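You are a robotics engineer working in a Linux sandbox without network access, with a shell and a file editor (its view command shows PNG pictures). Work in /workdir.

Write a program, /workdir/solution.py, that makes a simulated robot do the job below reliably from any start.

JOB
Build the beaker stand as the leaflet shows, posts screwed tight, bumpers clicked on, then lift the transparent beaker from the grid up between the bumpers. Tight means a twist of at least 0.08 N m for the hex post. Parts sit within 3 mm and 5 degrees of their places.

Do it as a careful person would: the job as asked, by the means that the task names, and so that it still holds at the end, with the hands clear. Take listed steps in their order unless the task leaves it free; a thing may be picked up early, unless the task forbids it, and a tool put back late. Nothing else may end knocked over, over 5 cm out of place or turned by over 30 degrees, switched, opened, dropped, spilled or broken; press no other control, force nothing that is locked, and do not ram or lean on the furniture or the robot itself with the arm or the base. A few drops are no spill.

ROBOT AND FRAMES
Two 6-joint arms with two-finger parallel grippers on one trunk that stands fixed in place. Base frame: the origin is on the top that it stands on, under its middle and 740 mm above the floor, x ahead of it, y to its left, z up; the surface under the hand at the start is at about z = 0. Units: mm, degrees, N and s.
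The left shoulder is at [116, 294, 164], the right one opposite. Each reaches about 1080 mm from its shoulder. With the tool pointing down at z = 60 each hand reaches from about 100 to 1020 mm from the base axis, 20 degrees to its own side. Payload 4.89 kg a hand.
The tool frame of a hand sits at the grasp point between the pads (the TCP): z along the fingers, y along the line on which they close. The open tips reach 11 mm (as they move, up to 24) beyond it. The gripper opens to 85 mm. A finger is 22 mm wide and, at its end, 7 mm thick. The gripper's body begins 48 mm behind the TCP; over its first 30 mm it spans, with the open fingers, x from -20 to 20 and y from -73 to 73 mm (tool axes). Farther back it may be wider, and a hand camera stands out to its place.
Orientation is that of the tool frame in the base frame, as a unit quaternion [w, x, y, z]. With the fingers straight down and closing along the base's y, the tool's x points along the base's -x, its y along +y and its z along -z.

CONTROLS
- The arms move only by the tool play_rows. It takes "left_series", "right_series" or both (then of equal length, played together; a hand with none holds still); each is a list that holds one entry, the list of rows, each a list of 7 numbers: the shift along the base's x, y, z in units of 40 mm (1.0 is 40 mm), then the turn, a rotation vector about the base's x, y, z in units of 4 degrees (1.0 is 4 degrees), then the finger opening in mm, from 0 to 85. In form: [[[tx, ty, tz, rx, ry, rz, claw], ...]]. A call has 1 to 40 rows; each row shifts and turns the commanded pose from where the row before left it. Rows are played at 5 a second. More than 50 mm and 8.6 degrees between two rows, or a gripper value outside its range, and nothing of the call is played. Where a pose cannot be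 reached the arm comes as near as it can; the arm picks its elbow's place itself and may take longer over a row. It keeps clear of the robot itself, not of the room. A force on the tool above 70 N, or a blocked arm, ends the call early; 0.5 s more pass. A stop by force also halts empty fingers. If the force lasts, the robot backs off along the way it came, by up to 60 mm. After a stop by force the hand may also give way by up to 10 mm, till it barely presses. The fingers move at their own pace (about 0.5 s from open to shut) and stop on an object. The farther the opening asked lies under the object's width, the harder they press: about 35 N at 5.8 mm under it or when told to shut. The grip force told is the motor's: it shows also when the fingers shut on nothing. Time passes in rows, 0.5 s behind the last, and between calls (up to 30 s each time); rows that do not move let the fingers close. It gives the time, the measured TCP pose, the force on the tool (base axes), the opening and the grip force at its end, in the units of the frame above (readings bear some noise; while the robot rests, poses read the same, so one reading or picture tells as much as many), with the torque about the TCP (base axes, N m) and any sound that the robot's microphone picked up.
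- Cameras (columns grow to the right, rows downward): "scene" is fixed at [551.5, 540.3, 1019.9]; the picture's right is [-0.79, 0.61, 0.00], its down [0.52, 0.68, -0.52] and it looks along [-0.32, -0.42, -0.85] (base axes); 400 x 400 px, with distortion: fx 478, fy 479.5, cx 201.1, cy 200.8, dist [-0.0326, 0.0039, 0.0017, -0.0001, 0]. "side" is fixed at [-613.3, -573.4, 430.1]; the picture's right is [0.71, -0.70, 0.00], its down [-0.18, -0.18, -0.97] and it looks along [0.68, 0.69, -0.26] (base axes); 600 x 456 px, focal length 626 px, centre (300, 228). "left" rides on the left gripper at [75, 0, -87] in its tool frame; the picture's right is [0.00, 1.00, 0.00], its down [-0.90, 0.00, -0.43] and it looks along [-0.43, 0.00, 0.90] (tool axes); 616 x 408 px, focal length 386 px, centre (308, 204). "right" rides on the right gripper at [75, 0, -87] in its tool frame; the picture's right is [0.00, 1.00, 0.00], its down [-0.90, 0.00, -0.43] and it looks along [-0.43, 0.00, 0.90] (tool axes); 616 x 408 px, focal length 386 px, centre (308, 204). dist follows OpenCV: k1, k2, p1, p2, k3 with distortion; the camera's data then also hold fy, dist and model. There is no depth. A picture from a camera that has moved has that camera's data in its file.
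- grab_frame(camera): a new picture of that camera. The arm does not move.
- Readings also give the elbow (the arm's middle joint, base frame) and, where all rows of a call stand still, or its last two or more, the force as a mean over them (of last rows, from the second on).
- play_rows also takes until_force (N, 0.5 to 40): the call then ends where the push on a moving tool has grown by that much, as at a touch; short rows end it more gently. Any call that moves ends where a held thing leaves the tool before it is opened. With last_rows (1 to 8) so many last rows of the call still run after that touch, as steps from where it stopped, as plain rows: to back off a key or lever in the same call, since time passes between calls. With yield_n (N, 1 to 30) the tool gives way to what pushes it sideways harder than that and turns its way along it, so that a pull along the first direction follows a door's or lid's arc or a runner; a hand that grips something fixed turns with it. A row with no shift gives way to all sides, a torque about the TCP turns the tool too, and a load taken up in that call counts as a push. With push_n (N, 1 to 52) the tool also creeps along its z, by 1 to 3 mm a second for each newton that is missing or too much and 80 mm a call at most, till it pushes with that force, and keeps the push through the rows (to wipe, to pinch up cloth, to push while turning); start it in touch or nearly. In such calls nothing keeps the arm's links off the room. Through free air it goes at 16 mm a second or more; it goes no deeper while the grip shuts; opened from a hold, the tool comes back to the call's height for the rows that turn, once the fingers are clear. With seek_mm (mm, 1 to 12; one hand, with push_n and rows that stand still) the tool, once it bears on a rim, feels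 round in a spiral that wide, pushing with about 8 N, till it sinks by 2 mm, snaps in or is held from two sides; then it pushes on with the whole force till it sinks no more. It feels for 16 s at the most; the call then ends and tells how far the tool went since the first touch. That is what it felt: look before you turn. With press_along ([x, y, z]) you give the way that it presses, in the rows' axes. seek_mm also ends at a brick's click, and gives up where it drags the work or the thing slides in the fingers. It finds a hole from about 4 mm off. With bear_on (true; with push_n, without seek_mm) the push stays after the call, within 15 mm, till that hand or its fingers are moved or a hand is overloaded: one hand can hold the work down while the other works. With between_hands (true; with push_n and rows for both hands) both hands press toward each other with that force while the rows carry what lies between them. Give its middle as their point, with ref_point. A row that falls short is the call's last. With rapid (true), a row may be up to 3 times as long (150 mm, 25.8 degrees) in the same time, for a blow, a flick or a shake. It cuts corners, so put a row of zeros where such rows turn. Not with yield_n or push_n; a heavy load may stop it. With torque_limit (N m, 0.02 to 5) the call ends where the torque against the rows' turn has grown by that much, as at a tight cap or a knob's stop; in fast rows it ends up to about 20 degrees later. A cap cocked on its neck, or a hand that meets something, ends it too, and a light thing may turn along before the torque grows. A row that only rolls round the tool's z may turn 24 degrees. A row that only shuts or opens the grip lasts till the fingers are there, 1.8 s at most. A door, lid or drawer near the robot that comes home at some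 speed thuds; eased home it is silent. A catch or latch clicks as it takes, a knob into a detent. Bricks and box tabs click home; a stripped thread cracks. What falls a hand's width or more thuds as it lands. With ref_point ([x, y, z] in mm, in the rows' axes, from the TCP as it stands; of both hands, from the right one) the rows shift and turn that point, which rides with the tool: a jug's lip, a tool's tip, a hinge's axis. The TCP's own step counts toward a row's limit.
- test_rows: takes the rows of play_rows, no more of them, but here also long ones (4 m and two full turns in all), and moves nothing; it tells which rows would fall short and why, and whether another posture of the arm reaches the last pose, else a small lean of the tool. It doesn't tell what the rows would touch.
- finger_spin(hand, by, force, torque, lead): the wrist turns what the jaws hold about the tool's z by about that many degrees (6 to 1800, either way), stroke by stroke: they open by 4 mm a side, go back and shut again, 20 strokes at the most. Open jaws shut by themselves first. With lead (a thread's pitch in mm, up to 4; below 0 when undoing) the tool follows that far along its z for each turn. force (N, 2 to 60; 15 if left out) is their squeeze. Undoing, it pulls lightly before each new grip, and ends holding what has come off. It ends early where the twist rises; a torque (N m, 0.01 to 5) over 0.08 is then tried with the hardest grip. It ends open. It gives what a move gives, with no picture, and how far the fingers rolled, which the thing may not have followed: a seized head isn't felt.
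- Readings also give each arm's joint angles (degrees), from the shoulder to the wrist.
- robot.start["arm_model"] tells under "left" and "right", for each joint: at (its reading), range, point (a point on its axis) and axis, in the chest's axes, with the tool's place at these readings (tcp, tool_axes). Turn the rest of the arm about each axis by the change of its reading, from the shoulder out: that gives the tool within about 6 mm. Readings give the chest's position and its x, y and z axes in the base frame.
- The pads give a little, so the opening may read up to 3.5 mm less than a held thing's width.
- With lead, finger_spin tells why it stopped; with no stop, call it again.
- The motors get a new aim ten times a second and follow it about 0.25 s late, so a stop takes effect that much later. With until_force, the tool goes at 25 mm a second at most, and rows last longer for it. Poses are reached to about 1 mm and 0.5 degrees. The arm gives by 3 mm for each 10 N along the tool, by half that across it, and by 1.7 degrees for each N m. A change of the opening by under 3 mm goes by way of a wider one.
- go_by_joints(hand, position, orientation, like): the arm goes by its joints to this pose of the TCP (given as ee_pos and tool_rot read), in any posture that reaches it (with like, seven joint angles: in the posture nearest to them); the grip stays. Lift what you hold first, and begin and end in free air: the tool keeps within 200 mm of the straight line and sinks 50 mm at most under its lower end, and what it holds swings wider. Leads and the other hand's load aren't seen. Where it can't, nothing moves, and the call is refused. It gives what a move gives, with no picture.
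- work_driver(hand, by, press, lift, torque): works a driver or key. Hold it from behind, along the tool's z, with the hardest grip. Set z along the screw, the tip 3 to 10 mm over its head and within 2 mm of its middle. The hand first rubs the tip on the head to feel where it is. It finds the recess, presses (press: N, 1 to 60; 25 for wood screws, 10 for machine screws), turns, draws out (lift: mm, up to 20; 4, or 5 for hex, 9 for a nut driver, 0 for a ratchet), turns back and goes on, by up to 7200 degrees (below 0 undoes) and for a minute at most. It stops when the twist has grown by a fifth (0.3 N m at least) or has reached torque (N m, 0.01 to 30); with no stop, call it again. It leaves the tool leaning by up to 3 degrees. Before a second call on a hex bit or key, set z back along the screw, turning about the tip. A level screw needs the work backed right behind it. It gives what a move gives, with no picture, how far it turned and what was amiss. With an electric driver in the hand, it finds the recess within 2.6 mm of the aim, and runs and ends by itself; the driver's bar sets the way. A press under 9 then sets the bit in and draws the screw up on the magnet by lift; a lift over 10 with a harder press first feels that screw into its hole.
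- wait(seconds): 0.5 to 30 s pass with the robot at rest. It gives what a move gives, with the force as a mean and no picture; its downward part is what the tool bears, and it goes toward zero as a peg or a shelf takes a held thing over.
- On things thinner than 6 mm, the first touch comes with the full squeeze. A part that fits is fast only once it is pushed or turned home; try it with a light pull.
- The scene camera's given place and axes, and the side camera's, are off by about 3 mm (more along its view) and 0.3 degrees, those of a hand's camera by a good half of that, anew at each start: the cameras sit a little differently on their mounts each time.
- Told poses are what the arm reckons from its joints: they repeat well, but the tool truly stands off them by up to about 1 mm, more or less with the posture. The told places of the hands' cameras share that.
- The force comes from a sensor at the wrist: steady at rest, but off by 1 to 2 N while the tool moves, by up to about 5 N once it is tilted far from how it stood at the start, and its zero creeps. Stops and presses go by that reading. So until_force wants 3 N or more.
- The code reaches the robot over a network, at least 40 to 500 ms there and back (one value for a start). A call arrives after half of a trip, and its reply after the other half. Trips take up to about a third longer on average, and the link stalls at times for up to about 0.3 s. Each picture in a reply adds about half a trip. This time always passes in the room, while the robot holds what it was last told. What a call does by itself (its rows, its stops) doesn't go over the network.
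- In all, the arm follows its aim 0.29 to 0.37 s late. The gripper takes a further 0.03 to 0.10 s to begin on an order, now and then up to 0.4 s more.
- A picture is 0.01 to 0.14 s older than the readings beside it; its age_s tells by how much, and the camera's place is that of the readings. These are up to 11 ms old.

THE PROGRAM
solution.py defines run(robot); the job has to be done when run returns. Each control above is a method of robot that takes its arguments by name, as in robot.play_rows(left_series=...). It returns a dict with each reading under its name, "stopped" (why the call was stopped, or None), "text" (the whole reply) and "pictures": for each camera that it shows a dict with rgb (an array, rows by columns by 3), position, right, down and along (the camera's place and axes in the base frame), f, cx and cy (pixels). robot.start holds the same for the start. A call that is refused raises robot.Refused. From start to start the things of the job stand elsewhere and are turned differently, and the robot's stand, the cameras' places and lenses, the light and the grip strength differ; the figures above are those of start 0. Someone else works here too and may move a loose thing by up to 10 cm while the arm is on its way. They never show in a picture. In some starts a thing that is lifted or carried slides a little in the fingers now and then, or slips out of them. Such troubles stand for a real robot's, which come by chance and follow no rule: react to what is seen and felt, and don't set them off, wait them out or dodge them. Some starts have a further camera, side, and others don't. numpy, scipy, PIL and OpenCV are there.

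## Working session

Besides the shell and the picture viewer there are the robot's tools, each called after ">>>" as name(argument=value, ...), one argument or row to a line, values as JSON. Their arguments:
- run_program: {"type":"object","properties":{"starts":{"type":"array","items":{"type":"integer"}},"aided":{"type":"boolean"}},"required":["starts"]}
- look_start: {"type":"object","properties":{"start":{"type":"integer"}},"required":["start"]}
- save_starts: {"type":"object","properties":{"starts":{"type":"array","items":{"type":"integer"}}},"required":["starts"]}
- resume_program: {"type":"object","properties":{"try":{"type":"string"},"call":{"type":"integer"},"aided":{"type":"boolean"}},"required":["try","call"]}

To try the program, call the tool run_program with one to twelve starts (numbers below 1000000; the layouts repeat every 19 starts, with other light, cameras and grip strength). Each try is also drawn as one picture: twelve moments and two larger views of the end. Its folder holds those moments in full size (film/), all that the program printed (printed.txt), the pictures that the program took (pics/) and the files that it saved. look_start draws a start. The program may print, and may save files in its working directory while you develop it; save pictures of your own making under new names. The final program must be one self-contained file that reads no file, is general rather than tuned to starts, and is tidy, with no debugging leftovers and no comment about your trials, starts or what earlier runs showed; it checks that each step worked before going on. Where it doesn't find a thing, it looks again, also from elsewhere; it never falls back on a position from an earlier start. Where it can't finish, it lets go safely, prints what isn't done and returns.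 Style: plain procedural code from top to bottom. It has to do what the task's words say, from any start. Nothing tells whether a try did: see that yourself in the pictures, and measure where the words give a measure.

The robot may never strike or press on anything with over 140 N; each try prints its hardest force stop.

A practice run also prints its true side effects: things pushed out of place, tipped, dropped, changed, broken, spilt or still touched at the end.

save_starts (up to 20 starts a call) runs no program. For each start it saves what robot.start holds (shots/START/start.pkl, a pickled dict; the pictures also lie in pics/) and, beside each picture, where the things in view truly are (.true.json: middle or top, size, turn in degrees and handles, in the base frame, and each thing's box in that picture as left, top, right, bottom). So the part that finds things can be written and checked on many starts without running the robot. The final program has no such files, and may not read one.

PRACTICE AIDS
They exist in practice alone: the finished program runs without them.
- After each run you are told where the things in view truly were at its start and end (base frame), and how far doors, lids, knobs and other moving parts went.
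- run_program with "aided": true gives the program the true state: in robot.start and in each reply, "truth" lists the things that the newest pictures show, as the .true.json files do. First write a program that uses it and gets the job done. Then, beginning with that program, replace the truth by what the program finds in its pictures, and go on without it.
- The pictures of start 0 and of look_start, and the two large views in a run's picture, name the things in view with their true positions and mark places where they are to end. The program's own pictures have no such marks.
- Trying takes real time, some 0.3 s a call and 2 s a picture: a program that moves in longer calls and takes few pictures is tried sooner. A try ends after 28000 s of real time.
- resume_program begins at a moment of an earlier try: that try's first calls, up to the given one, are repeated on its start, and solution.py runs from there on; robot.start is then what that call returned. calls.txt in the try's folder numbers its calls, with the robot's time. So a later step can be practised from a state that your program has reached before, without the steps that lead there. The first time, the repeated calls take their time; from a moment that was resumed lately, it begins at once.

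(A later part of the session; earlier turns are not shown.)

```bash
cd /workdir && wc -l src/*.py dev/hook.py && cat src/j_work.py
```

```text
  154 src/a_base.py
   91 src/b_motion.py
  162 src/c_view.py
  191 src/d_outline.py
  134 src/e_parts.py
   88 src/f_deck.py
   39 src/g_beaker.py
  173 src/h_room.py
  196 src/i_look.py
  515 src/j_work.py
   85 dev/hook.py
 1828 total


# --------------------------------------------------------------- picking up

WIDTH = {"hex post": 19.0, "spacer": 18.0, "bumper": 16.5, "beaker": 20.0}
TIP_HOLD = {"hex post": 55.0, "spacer": 55.0, "bumper": 35.0}   # from the foot to the TCP of a hand that takes over


def in_hand(hand):
    """The held part, in the base frame."""
    return dict(held[hand], frame=joined(tool(hand), held[hand]["frame"]))


def spins(kind):
    return range(30, 390, 60) if kind == "hex post" else range(0, 360, 15)


def hold_of(pose, cost, width, slack=16.0):
    return dict(pose=pose, cost=cost, width=width, opening=min(width + slack, OPEN))


def standing_holds(kind, pitches):
    """Holds in the frame of a standing small part."""
    pads = ((13.0, 0.0),) if kind == "bumper" else ((24.0, 0.0), (39.0, 4.0))
    for spin, pitch, aside in grid(spins(kind), pitches, (0, -6, 6)):
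        rot = yawed(spin) @ turn([0, pitch, 0]) @ DOWN
        for pad, cost in pads:
            middle = (pad + abs(pitch) / 8) * UP + aside * yawed(spin)[:, 0]
            yield hold_of((middle - 15 * rot[:, 2], rot), cost + abs(pitch) / 4 + abs(aside) / 2, WIDTH[kind])


def lying_holds(kind):
    """Holds in the frame of a lying part, x down. The cheap ones are near its foot and leave its tip
    to the other hand; the others, across it anywhere or by its ends, serve to get it into the open."""
    length, width = KINDS[kind]["length"], 22.0 if kind == "hex post" else WIDTH[kind]
    spots = {-3.5: 0, 10: 10, 22: 11} if kind == "bumper" else {13: 0, 3: 3, 25: 10, 35: 10, 45: 10, 55: 11}
    for flip, pitch, roll, deep in grid((0, 180), (0, -15, 15, -30, 30), (0, -12, 12), (6.5, 3.5)):
        rot = yawed(roll) @ turn([0, 90 + pitch, 0]) @ yawed(flip)
        cost = abs(pitch) / 4 + abs(roll) / 4 + 6.5 - deep
        for along, slack in grid(list(spots), (14, 8)):
            pose = along * UP + (deep - tip_reach(width)) * rot[:, 2], rot
            yield hold_of(pose, cost + spots[along] + (14 - slack) / 2, width, slack)
    for flip, roll, aside in grid((-90, 90), (0, -15, 15, -30, 30), (0, -4, 4, -7, 7)):
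        rot = yawed(roll) @ turn([0, 90, 0]) @ yawed(flip)
        pose = length / 2 * UP + aside * rot[:, 0] + (6 - abs(roll) / 8 - tip_reach(length)) * rot[:, 2], rot
        yield hold_of(pose, 11 + abs(roll) / 4 + abs(aside) / 2, length, 12)


def tab_holds():
    """Holds in the frame of a deck."""
    for side, flip, along, pitch in grid((0, 180), (-90, 90), (0, -14, 14), (0, -10, 10, -20, 20)):
        pads = yawed(side) @ [DECK_HALF - TAB_THICK / 2, along, 11 + abs(pitch) / 8]
        rot = yawed(side + flip) @ turn([0, pitch, 0]) @ DOWN
        yield hold_of(backed((pads, rot), 15), abs(along) / 2 + abs(pitch) / 4, TAB_THICK)


def times_tried(pose):
    return sum(np.linalg.norm(pose[0] - position) < 20 and np.trace(pose[1] @ rot.T) > 2.9 for position, rot in tried)


def holds_on(hand, part):
    """The ways to take hold of the part; those like one that has been tried cost more."""
    kind, frame = part["kind"], part["frame"]
    if kind in DECKS:
        holds = tab_holds()
    elif kind == "beaker":
        goal = goal_at(hand, kind, MIDDLE[0], STEPS[kind]["turns"][0])
        holds = [hold_of(backed((HANDLE_FOOT + (-pitch / 4, 0, 5), turn([0, pitch, 0]) @ yawed(flip) @ DOWN), 15),
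                         pitch / 2, WIDTH[kind]) for flip, pitch in grid((0, 180), (0, 7, 14))]
        holds = [hold for hold in holds if abs(wrist_roll(hand, *joined(goal, hold["pose"]))) < 155]
    elif is_upright(part):
        holds = standing_holds(kind, (0, -12, 12, -24, 24, -36, 36))
    elif tilt(frame[1][:, 2]) > 145:
        frame, holds = joined(frame, (KINDS[kind]["length"] * UP, DOWN)), standing_holds(kind, (0, -12, -24, -36))
    else:
        frame, holds = (frame[0], along_axes(frame[1][:, 2])), lying_holds(kind)
    holds = [dict(hold, pose=joined(frame, hold["pose"])) for hold in holds]
    return [dict(hold, cost=hold["cost"] + 8 * times_tried(hold["pose"])) for hold in holds]


def take_hold(robot, hand, part, hold):
    """Shuts the fingers on the part and checks that it is between them."""
    width = set_jaws(robot, hand, 0)
    if not 0.8 * hold["width"] - 1 < width < hold["width"] + 4:
        set_jaws(robot, hand, hold["opening"])
        raise Trouble(f"the fingers did not shut on the {part['kind']}")
    origin, rot = joined(inverse(tool(hand)), part["frame"])
    if part["kind"] in SMALL and abs(rot[1, 2]) < 0.7:
        origin, rot = origin * [1, 0, 1], aligning(rot[:, 2], rot[:, 2] * [1, 0, 1]) @ rot
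    held[hand] = dict(kind=part["kind"], frame=(origin, rot), width=width, place=place_of(part),
                      fallen=part["kind"] in SMALL and rot[2, 2] > -0.7)


def grasp(robot, hand, part):
    """Takes hold of a loose part, after a last look from above it. Tells whether there was room."""
    kind = part["kind"]
    park(robot, OTHER[hand])
    hold = best_hold(robot, hand, holds_on(hand, part), obstacles(but=part))
    if hold is None or not travel(robot, hand, raised(hold["pose"], 85 if kind in SMALL else 70), hold["opening"]):
        return False
    spread = 1.5 * np.eye(6)[[0, 1] if kind == "beaker" else [0, 1, 5]]
    again = resighted(matcher([look(robot, hand)], kind, close=True), part, spread,
                      within(part["frame"], centre_of(part)))
    shift = centre_of(again) - centre_of(part)
    if again["score"] < 0.6 * LEAST[kind] or np.linalg.norm(shift) > 5:
        raise Trouble(f"the {kind} is no longer where it was seen")
    pose = hold["pose"][0] + shift / 2, hold["pose"][1]
    tried.append(pose)
    move(robot, hand, [raised(pose, 65), pose], step=5, until_force=6)
    take_hold(robot, hand, dict(part, frame=(part["frame"][0] + shift / 2, part["frame"][1])), hold)
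    forget(loose, part)
    return True


def check_hold(robot, hand, *more_eyes):
    """Looks at the held part and notes how far it has slid down and, if it hangs to one side, turned."""
    pose, part = tool(hand), in_hand(hand)
    (origin, rot), kind = part["frame"], part["kind"]
    if kind == "beaker":        # it hangs by the top of its handle, and its glass distorts the view
        return
    match = matcher([look(robot, eye) for eye in (hand, *more_eyes)], kind)
    lopsided = kind in DECKS or part["fallen"]
    pads, closing = placed(pose, 15 * UP), pose[1][:, 1]
    aside, ahead, rise, angle = grid((-0.5, 0, 0.5), (-1.2, 0, 1.2) if part["fallen"] else (0,),
                                     np.arange(-40, 16, 1.0), range(-40, 41, 2) if lopsided else (0,)).T
    turns = Rotation.from_rotvec(angle[:, None] * closing, degrees=True).as_matrix()
    origins = pads + turns @ (origin - pads) + rise[:, None] * UP + ahead[:, None] * np.cross(closing, UP)
    rots = turns @ rot
    scores = sum(match(origins + aside[:, None] * closing, rots, layer) for layer in ("soft", "sharp")) / 2
    scores -= np.abs(rise) / 2000 + np.abs(angle) / 300
    guesses = [dict(part, score=0.1)]
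    for _ in range(5):
        k = np.argmax(scores)
        guesses.append(dict(part, frame=(origins[k], rots[k]), score=scores[k]))
        scores[(np.abs(rise - rise[k]) < 3) & (np.abs(angle - angle[k]) < 5)] = -1
    if lopsided:
        spread = np.kron(np.eye(2), pose[1].T) * np.array([0.8, 0.4, 0.8, 0.5, 0.8, 0.6])[:, None]
        guesses = [dict(part, score=0.17)] + [resighted(match, each, spread, within(each["frame"], pads))
                                              for each in guesses]
    best = max(guesses, key=lambda each: each["score"] - np.linalg.norm(turn_vector(each["frame"][1] @ rot.T)) / 300)
    held[hand]["frame"] = joined(inverse(pose), best["frame"])


def can_pass(part):
    """Whether a held part that has fallen is held across its foot, so that another hand can take its tip."""
    if part["kind"] not in SMALL:
        return False
    axis = part["frame"][1][:, 2]
    tips = placed(part["frame"], (TIP_HOLD[part["kind"]] - tip_reach(part["width"])) * UP)
    return abs(axis[0]) > 0.8 and tips[0] * np.sign(axis[0]) + 11 * min(axis[2], 0) > 12


def hand_over(robot, hand):
    """Passes a part that was picked up lying to the other hand, which takes it from its tip."""
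    taker, kind = OTHER[hand], held[hand]["kind"]
    axis, own = unit([0, -SIDE[hand], 1]), held[hand]["frame"][1][:, 2]
    rots = [Rotation.align_vectors([axis, (sense, 0, 0)], [own, (0, 1, 0)])[0].as_matrix() for sense in (-1, 1)]
    meeting = np.array([stand[hand][0][0] + 125, 0, 200])
    if not any(travel(robot, hand, raised((meeting, min(rots, key=lambda rot: rot[2, 2])), by)) for by in (0, 60)):
        raise Trouble("the hands find no way to each other")

    def pose_on(part):
        return max((joined(part["frame"], (TIP_HOLD[kind] * UP, yawed(spin) @ DOWN)) for spin in spins(kind)),
                   key=lambda pose: pose[1][:, 0] @ tool(hand)[1][:, 2])

    hold = hold_of(pose_on(in_hand(hand)), 0, WIDTH[kind])
    set_jaws(robot, taker, hold["opening"])
    move(robot, taker, [raised(backed(hold["pose"], 200), 40), backed(hold["pose"], 70)])
    check_hold(robot, hand, taker)
    move(robot, taker, [backed(pose_on(in_hand(hand)), 60)], step=10, degrees=4)
    part = resighted(matcher([look(robot, taker)], kind), in_hand(hand), np.eye(6)[:3])
    if part["score"] < LEAST[kind]:
        raise Trouble(f"the {taker} hand does not see the {kind} that it is to take")
    move(robot, taker, [backed(pose_on(part), 55), pose_on(part)], step=4, until_force=5)
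    take_hold(robot, taker, part, hold)
    let_go(robot, hand)
    move(robot, hand, [backed(tool(hand), 120)], step=15)
    park(robot, hand)
    return taker


def place_of(part):
    """The free place on the stand where the part already sits; None if it sits on none."""
    kind, (origin, rot) = part["kind"], joined(inverse(stand["left"]), part["frame"])
    step = STEPS[kind]
    turned = kind in SMALL or min(abs(wrapped(heading(rot[:, 0]) - angle)) for angle in step["turns"]) < 3
    low = -2.5 < origin[2] - step["height"] < (6 if kind == "hex post" else 3)
    level = tilt(rot[:, 2]) < (4 if kind in SMALL else 1.5)
    return next((place for place in free_places(kind)
                 if turned and low and level and apart(origin, place) < 3 and kind != "beaker"), None)


def free_places(kind):
    return [place for place in STEPS[kind]["places"]
            if not any(part["kind"] == kind and (part["place"] == place).all() for part in fitted)]


def hands_for(spot):
    """The hands, the one on the spot's side of the table first."""
    return HANDS if spot[1] > (stand["left"][0][1] - 40) * spot[0] / 600 else HANDS[::-1]


def is_sure(part, doubted):
    """Whether a sighting from close by is good enough to reach for."""
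    return part["score"] > LEAST[part["kind"]] + (0.05 if is_upright(part) else 0.11) - (0.03 if doubted else 0)


def fetch(robot, part):
    """Takes a close look at the part and picks it up. Returns the hand that holds it."""
    kind, doubted = part["kind"], times_doubted(part)
    for _ in range(3):
        spot = centre_of(part)
        hands = hands_for(spot)[::-1 if doubted % 3 == 2 and abs(spot[1]) < 130 else 1]
        views = views_around(robot, hands[0], spot, 230 if kind in SMALL else 280)
        forget(loose, part)
        take_stock(views, spot, 130)
        near = [other for other in loose
                if other["kind"] == kind and is_sure(other, doubted) and apart(centre_of(other), spot) < 130]
        if not near:
            raise Trouble(f"a closer look shows no {kind} there")
        part = min(near, key=lambda other: apart(centre_of(other), spot))
        if apart(centre_of(part), spot) < 25:
            break
    hand = next((hand for hand in hands if grasp(robot, hand, part)), None)
    if hand is None:
        raise Trouble(f"there is no room to take hold of the {kind}")
    if held[hand]["place"] is None:
        move(robot, hand, [raised(tool(hand), 25)], step=6)
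    return hand_over(robot, hand) if can_pass(held[hand]) else hand


# -------------------------------------------------------------- setting down

def lower(robot, hand, briskly, slowly):
    """Goes down by these two stretches, or until the hand meets something."""
    steps = [3] * round(briskly / 3) + [1] * round(slowly)
    return play(robot, hand, [[0, 0, -step / 40, 0, 0, 0, 0] for step in steps], until_force=4)


def let_go(robot, hand):
    set_jaws(robot, hand, min(held.pop(hand)["width"] + 12, OPEN))


def hover_over(robot, hand, goals, height):
    """Carries the held part to that height over one of the goal frames and returns that frame;
    None if the hand has no room at any of them."""
    points = obstacles()
    points = points[np.linalg.norm(points[:, :2] - goals[0][0][:2], axis=1) > 6]
    for _ in range(3):
        before = held[hand]["frame"]
        holds = [dict(hold_of(joined(goal, inverse(before)), 0, held[hand]["width"], 12), goal=goal) for goal in goals]
        hold = best_hold(robot, hand, holds, points)
        if hold is None or not travel(robot, hand, raised(hold["pose"], height)):
            return None
        check_hold(robot, hand)
        if np.linalg.norm(turn_vector(held[hand]["frame"][1] @ before[1].T)) < 10:
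            break
    move(robot, hand, [raised(joined(hold["goal"], inverse(held[hand]["frame"])), height)], step=8, degrees=3)
    return hold["goal"]


def resting_frame(part):
    """How a held part comes to rest at the origin: standing if it is held so, else lying
    or, if it is on its head, aslant so that it topples."""
    if not part["fallen"]:
        return np.zeros(3), np.eye(3)
    (origin, rot), axis = part["frame"], part["frame"][1][:, 2]
    lean = 0 if abs(axis[1]) > 0.7 else 45 if axis[2] > 0.7 else np.degrees(np.arctan(axis[2] / axis[0]))
    pose = np.zeros(3), turn([0, lean, 0]) @ DOWN
    tips = grid((-13, 13), (0,), (tip_reach(part["width"]) + 1,))
    lowest = placed(pose, np.vstack([bulk(part), tips]))[:, 2].min()
    return joined((-at_height(placed(pose, middle_of(part)), lowest), pose[1]), (origin, rot))


def put_aside(robot, hand):
    """Sets the held part down on a bare stretch of the table, on the hand's own side."""
    kind, spots, rest = held[hand]["kind"], table["bare"], resting_frame(held[hand])
    reach = np.linalg.norm(spots[:, :2] - ARM_BASE * (1, SIDE[hand]), axis=1)
    spots = spots[(spots[:, 0] > 160) & (SIDE[hand] * spots[:, 1] > -100) & (reach > 280) & (reach < 680)]
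    room = np.minimum(cKDTree(obstacles()[:, :2]).query(spots[:, :2])[0], cKDTree(table["taken"]).query(spots)[0] + 20)
    worth = np.minimum(room, 80 if kind in SMALL else 120) - np.linalg.norm(spots - tool(hand)[0], axis=1) / 30
    for _ in range(12):
        spot = spots[np.argmax(worth)] + DECK_THICK * UP * (kind in DECKS)
        worth[np.linalg.norm(spots - spot, axis=1) < 40] = -np.inf
        goal = hover_over(robot, hand, [joined((spot, yawed(angle)), rest) for angle in range(0, 360, 30)], SLIDE + 5)
        if goal is not None:
            lower(robot, hand, SLIDE - 5, 25)
            loose.append(dict(kind=kind, frame=goal, score=0.5))
            let_go(robot, hand)
            move(robot, hand, [raised(tool(hand), 80)], step=15)
            return
    raise Trouble(f"there is no room to put the {kind} aside")


def goal_at(hand, kind, place, angle=0):
    origin, rot = joined(stand[hand], (lifted(place, STEPS[kind]["height"]), yawed(angle)))
    return origin + nudge[hand], rot


def seat(robot, hand, place):
    """Lowers the held part onto its place, feeling for the stud or the pins if it meets their ends.
    Tells whether it clicked."""
    kind = held[hand]["kind"]
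    goals = [goal_at(hand, kind, place, angle) for angle in STEPS[kind]["turns"]]
    peg = STEPS[kind]["peg"]

    def is_high():
        return in_hand(hand)["frame"][0][2] - goals[0][0][2] > {"hex post": 8, "beaker": 15}.get(kind, 5)

    for attempt in range(3):
        if hover_over(robot, hand, goals, peg + SLIDE) is None:
            raise Trouble(f"the {hand} hand has no room at the {kind}'s place")
        reply = lower(robot, hand, SLIDE - 5, peg + 12)
        touched, heard = reply["stopped"], reply["text"]
        if is_high():
            check_hold(robot, hand)
        if is_high() and kind != "beaker":
            heard += play(robot, hand, still(hand, 4), push_n=8, press_along=[0, 0, -1])["text"]
        if is_high() and (kind in SMALL or (kind in DECKS and attempt > 0)):
            heard += play(robot, hand, still(hand, 3), push_n=8, seek_mm=4, press_along=[0, 0, -1])["text"]
        if touched and not is_high():
            return "snap" in heard
        move(robot, hand, [raised(tool(hand), peg + 10)], step=6)
    mishaps.append(goals[0][0])
    raise Trouble(f"the {kind} does not go down onto its place")


def level_yaw(hand):
    """The tool's orientation with its lean taken out."""
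    return yawed(lean_and_yaw(tool(hand)[1])[1]) @ DOWN


def screw_tight(robot, hand, foot):
    """Turns the hex post that stands on a stud between the open fingers until the twist rises."""
    move(robot, hand, [(at_height(foot, PLATE_TOP + 56), level_yaw(hand))], step=3, degrees=3)
    for _ in range(3):
        reply = noted(robot.finger_spin(hand=hand, by=1260, force=15, torque=0.15, lead=1.25))
        jaws[hand] = reply[hand + "_opening"]
        if "twist" in reply["text"]:
            return True
    return False


def press_home(robot, hand, foot):
    """Presses on a bumper's head with shut fingers, so that it clicks if it has not yet."""
    top = foot + KINDS["bumper"]["length"] * UP
    move(robot, hand, [raised(tool(hand), 30), (top + 50 * UP, level_yaw(hand))], step=10, degrees=4)
    set_jaws(robot, hand, 0)
    lower(robot, hand, 12, 20)
    heard = play(robot, hand, still(hand, 5), push_n=15)["text"]
    return "snap" in heard or abs(tool(hand)[0][2] - tip_reach(0) - top[2] + 1) < 3


def fit(robot, hand):
    """Builds the held part into the stand."""
    kind, place, clicked = held[hand]["kind"], held[hand]["place"], False
    if place is None:
        about = cKDTree(np.vstack([ROBOT_BULK] + [bulk(part) for each in SMALL for part in likely(each)])[:, :2])
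        place = max(free_places(kind), key=lambda place: min(about.query(goal_at(hand, kind, place)[0][:2])[0], 50))
        clicked = seat(robot, hand, place)
    foot, rot = in_hand(hand)["frame"]
    goal = goal_at(hand, kind, place)[0]
    part = dict(kind=kind, frame=(goal, yawed(heading(rot[:, 0]))), place=place, score=0.5)
    loose.append(part)
    let_go(robot, hand)
    fast = True
    if kind == "hex post":
        fast = screw_tight(robot, hand, (foot + goal) / 2)
        nudge[hand] += fast * np.clip(at_height(tool(hand)[0] - goal, 0), -2, 2) / 2
    elif kind == "bumper" and not clicked:
        fast = press_home(robot, hand, goal)
    if not fast:
        raise Trouble(f"the {kind} is not fast")
    forget(loose, part)
    fitted.append(part)
    move(robot, hand, [raised(tool(hand), 75)], step=12)


def verify(robot, kind):
    """Looks at the parts of this kind on the stand. Those not seen in their places count as loose."""
    middle = placed(stand["left"], UP * (STEPS[kind]["height"] + 25))
    views = views_around(robot, "left", middle, 280 if kind == "beaker" else 250)
    for part in [part for part in fitted if part["kind"] == kind]:
        origin = goal_at("left", kind, part["place"])[0] - nudge["left"]
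        rots = np.array([part["frame"][1] @ yawed(angle) for angle in range(0, 60 if kind == "hex post" else 1, 3)])
        match = matcher(views, kind)
        rot = rots[np.argmax(match(np.tile(origin, (len(rots), 1)), rots, "sharp"))]
        spread = np.eye(6) if kind in DECKS else np.eye(6)[[0, 1, 2, 5]]
        seen = resighted(match, dict(part, frame=(origin, rot)), spread)
        offset = seen["frame"][0] - origin
        if seen["score"] < 0.6 * LEAST[kind] or np.abs(offset).max() > 2.5 or tilt(seen["frame"][1][:, 2]) > 1.5:
            forget(fitted, part)
            loose.append(dict(seen, score=0.5))
    if missing(kind):
        raise Trouble(f"a look at the stand does not show each {kind} in its place")


# ------------------------------------------------------------------ the job

def recover(robot):
    """After a mishap: draws the hands back and sets down what they hold."""
    for hand in sorted(HANDS, key=lambda hand: hand in held):
        for attempt in range(3):
            try:
                pose = tool(hand)
                if attempt == 0 and pose[0][2] < 370:
                    meeting = hand not in held and np.linalg.norm(pose[0] - tool(OTHER[hand])[0]) < 200
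                    play(robot, hand, rows_through(hand, [backed(pose, 70) if meeting else raised(pose, 70)], 10, 4))
                if hand in held:
                    put_aside(robot, hand)
                elif OTHER[hand] in held:
                    park(robot, hand)
                break
            except (Trouble, robot.Refused) as trouble:
                print("While making room:", trouble)


def well_seen(kind):
    return [part for part in likely(kind) if part["score"] > LEAST[kind] + 0.07]


def look_again(robot, kind):
    """Looks round each place where something went wrong, and over the whole table if a part is lost."""
    while mishaps:
        spot = mishaps.pop()
        floor = max([20] + [part["frame"][0][2] for part in fitted if apart(part["frame"][0], spot) < 100])
        take_stock(views_around(robot, hands_for(spot)[0], at_height(spot, floor), 300), spot, 200)
        if len(well_seen(kind)) < missing(kind) and table["surveys"] < MOST_SURVEYS:
            survey(robot)


def next_part(robot, kind):
    """The loose part of this kind to take next, after a new survey if none is well seen."""
    parts = well_seen(kind)
    while not parts and table["surveys"] < MOST_SURVEYS:
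        survey(robot)
        parts = likely(kind)
    if not likely(kind):
        raise Trouble(f"no {kind} is to be seen")
    return min(parts or likely(kind), key=lambda part: (times_doubted(part), apart(centre_of(part), stand["left"][0])))


def in_the_way(part):
    """The nearest small part beside one that has defied the hands twice."""
    gap = cKDTree(bulk(part)).query
    others = [(gap(middle_of(other))[0], other) for kind in SMALL for other in well_seen(kind)
              if times_doubted(part) > max(1, times_doubted(other))]
    return next((other for distance, other in sorted(others, key=lambda each: each[0]) if distance < 60), None)


def hemmed_in(kind):
    """A loose part of a later step that the hands could hardly take once the stand has grown."""
    order = list(STEPS)
    for later in SMALL:
        grown = [bulk(dict(kind=each, frame=goal_at("left", each, place)))
                 for each in order[:order.index(later) + 1] for place in STEPS[each]["places"]]
        for part in likely(later) if order.index(later) > order.index(kind) else []:
            if apart(centre_of(part), stand["left"][0]) < 170 and not times_doubted(part):
                points = np.vstack([obstacles(but=part)] + grown)
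                easy = [hold for hold in holds_on("left", part) if hold["cost"] < 10]
                if all(len(roomy_holds(hand, easy, points, 6)) < 6 for hand in HANDS):
                    return part
    return None


def get_bearings(robot):
    """Finds the stand and the parts, trying again after a mishap."""
    for _ in range(3):
        try:
            for hand in HANDS:
                park(robot, hand)
            if len(stand) < len(HANDS):
                find_stand(robot)
            return survey(robot)
        except (Trouble, robot.Refused) as trouble:
            print("Trying again:", trouble)
            recover(robot)
    raise Trouble("the stand and its parts cannot be made out")


def build(robot, kind):
    """Does one step of the leaflet, trying again after each mishap."""
    for _ in range(14 + 4 * missing(kind)):
        part = None
        try:
            look_again(robot, kind)
            if not missing(kind):
                return verify(robot, kind)
            part = hemmed_in(kind) or next_part(robot, kind)
            part = in_the_way(part) or part
            hand = fetch(robot, part)
            if part["kind"] == kind and not held[hand]["fallen"]:
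                fit(robot, hand)
            else:
                put_aside(robot, hand)
        except (Trouble, robot.Refused) as trouble:
            print("Trying again:", trouble)
            doubts.extend([part] if part else [])
            recover(robot)
    raise Trouble(f"too many tries with the {kind}")


def run(robot):
    noted(robot.start)
    try:
        get_bearings(robot)
        for kind in STEPS:
            build(robot, kind)
        for hand in HANDS:
            park(robot, hand)
    except (Trouble, robot.Refused) as trouble:
        print("Stopped:", trouble)
        recover(robot)
    left = [f"{missing(kind)} x {kind}" for kind in STEPS if missing(kind)]
    print("Not done: " + ", ".join(left) if left else "The stand is built and the beaker stands on it.")
```

```bash
cd /workdir && cat src/a_base.py src/b_motion.py src/h_room.py
```

```text
"""Builds the beaker stand of the leaflet and lifts the beaker onto it.

Lengths are in mm and angles in degrees. A frame or pose is a pair (origin, rotation matrix).
A part is a dict with its kind, its frame and the score of the sighting. The frame of a post,
spacer, bumper or beaker sits under the middle of its foot; that of a deck on its top face.
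"""
import cv2
import numpy as np
from scipy.optimize import least_squares
from scipy.spatial import cKDTree
from scipy.spatial.transform import Rotation
from scipy.stats import siegelslopes

HANDS = ("left", "right")
OTHER = {"left": "right", "right": "left"}
SIDE = {"left": 1, "right": -1}
UP = np.array([0.0, 0.0, 1.0])
DOWN = np.diag([-1.0, 1.0, -1.0])
CAMERA_AT = np.array([75.0, 0.0, -87.0])
CAMERA_LEAN = 25.5
OPEN = 85.0
SLIDE = 35.0        # the room left under a carried part, in case it slides in the fingers

PITCH = 12.7
PLATE_TOP = 12.7
PLATE_NODES = np.array([(i, j) for i in range(-6, 7) for j in range(-15, 7)])
DECK_NODES = np.array([(i, j) for i in range(-5, 6) for j in range(-5, 6)
                       if (abs(i), abs(j)) != (4, 4)])
CORNERS = 4 * PITCH * np.array([(1, -1), (1, 1), (-1, -1), (-1, 1)])
PINS = 41.9 * np.array([(1, 0), (0, 1), (0, -1), (-1, 0)])
MIDDLE = np.zeros((1, 2))

# The leaflet's steps in their order: where the parts go on the stand and how high above the base
# plate, the turns they may have there, and the height of the stud, pin or rim they pass on the way.
STEPS = {
    "hex post": dict(places=CORNERS, height=0.0, turns=range(30, 390, 60), peg=12.0),
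    "plain deck": dict(places=MIDDLE, height=63.0, turns=(0, 180), peg=16.0),
    "spacer": dict(places=CORNERS, height=63.0, turns=range(0, 360, 15), peg=13.0),
    "pinned deck": dict(places=MIDDLE, height=126.0, turns=(0, 180), peg=9.0),
    "bumper": dict(places=PINS, height=127.8, turns=range(0, 360, 15), peg=11.5),
    "beaker": dict(places=MIDDLE, height=126.0, turns=(45,), peg=23.0),
}
SMALL = ("hex post", "spacer", "bumper")
DECKS = ("plain deck", "pinned deck")

readings = {}                                       # the robot's latest readings
mount = {hand: np.zeros(6) for hand in HANDS}       # each hand camera's mounting error
stand = {}                                          # the stand's frame, as each hand reckons it
nudge = {hand: np.zeros(3) for hand in HANDS}       # where each hand feels the stand, less that
table = dict(surveys=0)                             # its bare spots and the fixed things on it
loose, fitted = [], []                              # the parts lying about and those built in
doubts = []                                         # the sightings that have led to nothing
tried = []                                          # the tool's poses at the holds tried so far
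mishaps = []                                        # where a hand has lost or met something
jaws = {hand: OPEN for hand in HANDS}               # the opening last asked of each hand
held = {}                                           # the part in each hand, in the tool's frame


class Trouble(Exception):
    """A step that did not work out."""


# ---------------------------------------------------------------- geometry

def unit(v):
    v = np.asarray(v, float)
    return v / np.maximum(np.linalg.norm(v, axis=-1, keepdims=True), 1e-9)


def turn(vector):
    return Rotation.from_rotvec(np.array(vector, float), degrees=True).as_matrix()


def turn_vector(matrix):
    return Rotation.from_matrix(matrix).as_rotvec(degrees=True)


def yawed(angle):
    return turn([0, 0, angle])


def heading(v):
    return np.degrees(np.arctan2(v[1], v[0]))


def wrapped(angle, period=360):
    return (angle + period / 2) % period - period / 2


def tilt(axis):
    return np.degrees(np.arccos(np.clip(axis[2], -1, 1)))


def aligning(first, second):
    """The least rotation that takes the first direction to the second."""
    return Rotation.align_vectors([second], [first])[0].as_matrix()


def swing(axis):
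    """The rotation vector that takes the vertical to this axis."""
    return unit(np.cross(UP, axis)) * tilt(axis)


def lean_and_yaw(rot):
    lean = swing(-rot[:, 2])
    return lean, heading((turn(-lean) @ rot @ DOWN)[:, 0])


def at_height(point, z):
    return np.array([point[0], point[1], z], float)


def apart(first, second):
    """The level distance between two points."""
    return np.hypot(first[0] - second[0], first[1] - second[1])


def lifted(xy, z=0.0):
    xy = np.asarray(xy, float)
    return np.concatenate([xy, np.full(xy.shape[:-1] + (1,), z)], axis=-1)


def mesh(*ranges):
    return np.stack(np.meshgrid(*ranges, indexing="ij"), axis=-1)


def grid(*ranges):
    return mesh(*ranges).reshape(-1, len(ranges))


def placed(frame, points):
    """Points given in a frame, in the base frame."""
    return frame[0] + np.asarray(points, float) @ frame[1].T


def within(frame, points):
    return (np.asarray(points, float) - frame[0]) @ frame[1]


def joined(outer, inner):
    """A frame that is given in the outer frame, in the base frame."""
    return placed(outer, inner[0]), outer[1] @ inner[1]


def inverse(frame):
    return -frame[0] @ frame[1], frame[1].T


def raised(pose, by):
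    return pose[0] + by * UP, pose[1]


def backed(pose, by):
    return pose[0] - by * pose[1][:, 2], pose[1]


# ------------------------------------------------------------------ motion

def noted(reply):
    readings.update(reply)
    return reply


def tool(hand):
    w, x, y, z = readings[hand + "_tool_rot"]
    return np.array(readings[hand + "_ee_pos"], float), Rotation.from_quat([x, y, z, w]).as_matrix()


def arm_normal(hand, position, rot):
    """The level direction to the left of the plane in which the arm bends at this pose."""
    wrist = position - 242 * rot[:, 2] - readings["arm_model"][hand]["point"][0]
    offset = np.degrees(np.arcsin(min(1, 127 / np.hypot(wrist[0], wrist[1]))))
    return yawed(heading(wrist) + SIDE[hand] * offset)[:, 1]


def wrist_roll(hand, position, rot):
    """About what the last joint reads at this pose."""
    across = arm_normal(hand, position, rot) @ rot
    return SIDE[hand] * np.degrees(np.arctan2(-across[0], across[1]))


def poses_between(hand, start, end, step, degrees):
    """Poses along a straight line, turning the way that the wrist's range allows."""
    (lean0, yaw0), (lean1, yaw1) = lean_and_yaw(start[1]), lean_and_yaw(end[1])
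    shift = end[0] - start[0]
    roll = SIDE[hand] * (wrist_roll(hand, *end) - wrist_roll(hand, *start))
    spin = roll + wrapped(yaw1 - yaw0 - roll)
    angle = np.hypot(spin, np.linalg.norm(lean1 - lean0))
    count = max(1, int(np.ceil(max(np.linalg.norm(shift) / step, angle / degrees))))
    return [(start[0] + shift * s, turn(lean0 + (lean1 - lean0) * s) @ yawed(yaw0 + spin * s) @ DOWN)
            for s in np.linspace(0, 1, count + 1)]


def still(hand, count):
    return [[0.0] * 6 + [float(jaws[hand])]] * count


def rows_through(hand, poses, step, degrees):
    """The rows that take the tool through these poses, with a halt at each."""
    rows = []
    for start, end in zip([tool(hand)] + poses, poses):
        way = poses_between(hand, start, end, step, degrees)
        rows += [[*((b[0] - a[0]) / 40).tolist(), *(turn_vector(b[1] @ a[1].T) / 4).tolist(), float(jaws[hand])]
                 for a, b in zip(way, way[1:])] + still(hand, 1)
    return rows


def play(robot, hand, rows, **options):
    """Plays the rows and makes sure that the hand has not lost what it holds."""
    for first in range(0, len(rows), 40):
        reply = noted(robot.play_rows(**{hand + "_series": [rows[first:first + 40]]}, **options))
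        if hand in held and reply[hand + "_opening"] < 0.6 * held[hand]["width"]:
            mishaps.append(tool(hand)[0])
            raise Trouble(f"the {held.pop(hand)['kind']} slipped out of the fingers")
        if reply["stopped"]:
            break
    return reply


def set_jaws(robot, hand, opening):
    """Opens or shuts the fingers and returns the opening that they come to."""
    jaws[hand] = opening
    return play(robot, hand, still(hand, 3))[hand + "_opening"]


def move(robot, hand, poses, step=40.0, degrees=8.0, **options):
    """Takes the tool through the poses, and makes up for what the arm had given under a push."""
    reply = play(robot, hand, rows_through(hand, poses, step, degrees), **options)
    if not reply["stopped"] and 2 < np.linalg.norm(tool(hand)[0] - poses[-1][0]) < 10:
        reply = play(robot, hand, rows_through(hand, poses[-1:], 3, degrees), until_force=8)
    if np.linalg.norm(tool(hand)[0] - poses[-1][0]) > 4:
        mishaps.append(tool(hand)[0])
        raise Trouble(f"the {hand} hand stopped short: {reply['stopped'] or 'it is held back'}")


def in_reach(robot, hand, poses):
    reply = robot.test_rows(**{hand + "_series": [rows_through(hand, poses, 200, 40)]})
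    return "every row is in reach" in reply["text"]


def camera_pose(target, distance, yaw, lean=0.0):
    """The tool pose whose camera looks at the target, leaning forward by that much."""
    rot = yawed(yaw) @ turn([0, CAMERA_LEAN - lean, 0]) @ DOWN
    along = rot @ turn([0, -CAMERA_LEAN, 0]) @ UP
    return np.asarray(target, float) - distance * along - rot @ CAMERA_AT, rot


# ------------------------------------------------------- room for the hands

def drum(radius, low, high, step=5.0):
    """Points on the side and the top of an upright cylinder."""
    def ring(r):
        angles = np.linspace(0, 2 * np.pi, int(2 * np.pi * r / step) + 1, endpoint=False)
        return r * np.column_stack([np.cos(angles), np.sin(angles)])

    side = [lifted(ring(radius), z) for z in np.linspace(low, high, int((high - low) / step) + 2)]
    return np.vstack(side + [lifted(ring(r), high) for r in np.arange(0, radius - 1, step)])


def block(*spans, step=6.0):
    return grid(*(np.linspace(low, high, int(np.ceil((high - low) / step)) + 1) for low, high in spans))


# Level faces are drawn this much too low, since finger tips may come closer to them.
FLOOR_GRACE = 3.0
DECK_BULK = np.vstack([block((-70, 70), (-70, 70), (-FLOOR_GRACE, -FLOOR_GRACE))]
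                      + [block((x, x), (-TAB_HALF, TAB_HALF), (0, TAB_HIGH)) for x in (-68.5, 68.5)])
BULK = {
    "hex post": np.vstack([drum(10.5, 0, 60), drum(4, 60, 76)]),
    "spacer": np.vstack([drum(9, 0, 60), drum(4, 60, 69)]),
    "bumper": drum(8.2, 0, 21),
    "plain deck": DECK_BULK,
    "pinned deck": np.vstack([DECK_BULK] + [drum(3, 0, 13) + pin for pin in lifted(PINS)]),
    "beaker": np.vstack([drum(40, 0, 82), drum(10, 0, 48) + HANDLE_FOOT]),
}
RISER = np.array([0.0, -162.5, 0.0])
PLATE_BULK = np.vstack([block((-83, 83), (-197, 83), (-FLOOR_GRACE, -FLOOR_GRACE)),
                        block((-33, 33), (-33, 33), (0, 18)) + RISER]
                       + [drum(3, 0, 12) + corner for corner in lifted(CORNERS)])
ARM_BASE = np.array([60.0, 420.0])
ROBOT_BULK = np.vstack([drum(52, 0, 100, 8), drum(28, 100, 500, 12)]
                       + [drum(82, 0, 240, 12) + lifted(ARM_BASE * (1, side)) for side in (-1, 1)])


def bulk(part):
    return placed(part["frame"], BULK[part["kind"]])


def obstacles(but=None):
    """Points on all that is known to stand on the table, and where the beaker is due until it is seen."""
    plate = [placed(frame, PLATE_BULK) for frame in stand.values()][:1]
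    if plate and "fixed" not in table:
        plate.append(placed(stand["left"], drum(76, 0, 100) + RISER))
    parts = fitted + [part for kind in STEPS for part in likely(kind)]
    return np.vstack([ROBOT_BULK, table.get("fixed", ROBOT_BULK[:1])] + plate
                     + [bulk(part) for part in parts if part is not but])


def outside(*excesses):
    """The distance to a box or cylinder, from how far a point exceeds each of its bounds."""
    return np.sqrt(sum(np.maximum(each, 0) ** 2 for each in excesses)) + np.minimum(np.max(excesses, axis=0), 0)


def hand_gap(hand, pose, opening, points):
    """How near the fingers, the gripper with its housing and camera, the wrist and the shoulder come
    to the points; 0 if they touch the table, or if the arm cannot fold or stretch that far."""
    depths, halves, _, outers = np.array(finger_sections(opening)[::-1]).T
    wrist = pose[0] - 242 * pose[1][:, 2]
    across = SIDE[hand] * arm_normal(hand, *pose)
    bend = wrist - 100 * SIDE[hand] * unit(np.cross(pose[1][:, 2], across))
    shoulder, forearm = lifted(ARM_BASE * (1, SIDE[hand]), 164), bend + 127 * across
    balls = [(placed(pose, (84, 0, -97)), 26), (placed(pose, (52, 0, -114)), 20),
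             (wrist, 58), (bend, 58), (forearm, 62), (shoulder - 180 * across, 64)]
    lowest = min(placed(pose, grid((-11, 11), (-outers[-1], outers[-1]), depths[-1:]))[:, 2].min(),
                 *(middle[2] - radius - 10 for middle, radius in balls))
    ahead = (forearm - shoulder) @ np.cross(SIDE[hand] * across, UP)
    if lowest < 0 or ahead < 35 or not 153 < np.linalg.norm(forearm - shoulder) < 808:
        return 0.0
    points = points[points[:, 2] > lowest - 30]
    x, y, z = within(pose, points[np.linalg.norm(points - pose[0], axis=1) < 190]).T
    fingers = outside(np.abs(x) - np.interp(z, depths, halves), np.abs(y) - np.interp(z, depths, outers),
                      np.maximum(z - depths[-1], depths[0] - z))
    palm = outside(np.abs(x) - 20, np.abs(y) - 44, np.abs(z + 90) - 12)
    housing = outside(np.abs(x + 41) - 14, np.abs(y) - 19, np.abs(z + 100) - 19)
    gaps = [fingers, palm, housing, outside(np.hypot(x, y) - 41, z + 99)]
    points = points[np.hypot(*(np.abs(points[:, :2]) - ARM_BASE).T) > 85]     # the arms mind their bases
    gaps += [np.linalg.norm(points[points[:, 2] > middle[2] - radius - 30] - middle, axis=1) - radius
             for middle, radius in balls]
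    return np.concatenate(gaps).min(initial=30)


def way_gap(hand, poses, opening, points, tree):
    """How near the hand and its load come to the points, and to the height of loose parts."""
    gap = 30.0
    for start, end in zip(poses, poses[1:]):
        for pose in poses_between(hand, start, end, 25, 12):
            gap = min(gap, hand_gap(hand, pose, opening, points))
            lowest = placed(pose, 25 * UP)[2]
            if hand in held:
                load = placed(joined(pose, held[hand]["frame"]), BULK[held[hand]["kind"]][::3])
                gap = min(gap, tree.query(np.vstack([load, load - 22 * UP]), distance_upper_bound=30)[0].min())
                lowest = min(lowest, load[:, 2].min())
            if apart(start[0], end[0]) > 20:
                gap = min(gap, lowest - 80)
    return gap


def route(robot, hand, end, opening):
    """The lowest way up, across and down to the pose that is in reach and keeps clear of
    everything, else the roomiest; None if there is none."""
    start, points = tool(hand), obstacles()
    tree, top, narrow = cKDTree(points), max(start[0][2], end[0][2]), []
    for z in [*np.arange(top, max(top + 1, 430), 25), *np.arange(start[0][2], top, 25)[::-1]]:
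        first, last = (at_height(start[0], z), start[1]), (at_height(end[0], z), end[1])
        middle = np.array([400.0, SIDE[hand] * 80, z])
        for via in ([], [(last[0], first[1])], [(first[0], last[1])], [(middle, first[1]), (middle, last[1])]):
            way = [first, *via, last]
            if all(abs(wrist_roll(hand, *pose)) < 170 for pose in via):
                gap = way_gap(hand, way, max(opening, readings[hand + "_opening"]), points, tree)
                if gap >= 18 and in_reach(robot, hand, way + [end]):
                    return way + [end]
                if 5 < gap < 18:
                    narrow.append((gap - z / 100, way + [end]))
    narrow.sort(key=lambda option: -option[0])
    return next((way for _, way in narrow[:8] if in_reach(robot, hand, way)), None)


def travel(robot, hand, end, opening=0.0):
    """Takes the hand to the pose and tells whether there was a way. With a load it feels its way down."""
    way = route(robot, hand, end, opening)
    if way is None:
        return False
    jaws[hand] = opening
    if hand in held:
        move(robot, hand, way[:-1], *((40, 8) if held[hand]["kind"] in SMALL else (15, 4)))
        move(robot, hand, [end], step=5, until_force=8)
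    else:
        move(robot, hand, way)
    return True


def park(robot, hand):
    pose = np.array([480.0, SIDE[hand] * 500, 380.0]), DOWN
    if np.linalg.norm(tool(hand)[0] - pose[0]) > 10 and not travel(robot, hand, pose, jaws[hand]):
        raise Trouble(f"the {hand} hand finds no way aside")


def roomy_holds(hand, holds, points, enough=12):
    """Those of the holds that the hand can come down to and rise from, the roomiest and cheapest first.
    A hold is a dict with the tool's pose, the width between the pads, their opening and a cost."""
    rated = []
    points = points[np.linalg.norm(points - holds[0]["pose"][0], axis=1) < 560]
    for hold in sorted(holds, key=lambda hold: hold["cost"]):
        if sum(worth > 14 - hold["cost"] for worth, _ in rated) >= enough:
            break
        roll = abs(wrist_roll(hand, *hold["pose"]))
        gap = 14.0 if roll < 165 else 0.0
        for by, opening in ((0, hold["width"]), *((by, hold["opening"]) for by in (0, 25, 50, 80))):
            if gap > 3:
                gap = min(gap, hand_gap(hand, raised(hold["pose"], by), opening, points))
        if gap > 3:
            rated.append((gap - hold["cost"] - roll / 100, hold))
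    return [hold for _, hold in sorted(rated, key=lambda each: -each[0])]


def best_hold(robot, hand, holds, points):
    """The best of the roomy holds that is in reach; None if there is none."""
    failed = [np.full(6, np.inf)]
    for enough in (12, len(holds)):
        for hold in roomy_holds(hand, holds, points, enough):
            pose = hold["pose"]
            posture = np.concatenate([backed(pose, 242)[0], 25 * pose[1][:, 0]])
            if len(failed) < 40 and np.linalg.norm(failed - posture, axis=1).min() > 20:
                above = max(90, tool(hand)[0][2] - pose[0][2])
                if any(in_reach(robot, hand, [raised(pose, by), pose]) for by in (above, 90)):
                    return hold
                failed.append(posture)
    return None
```

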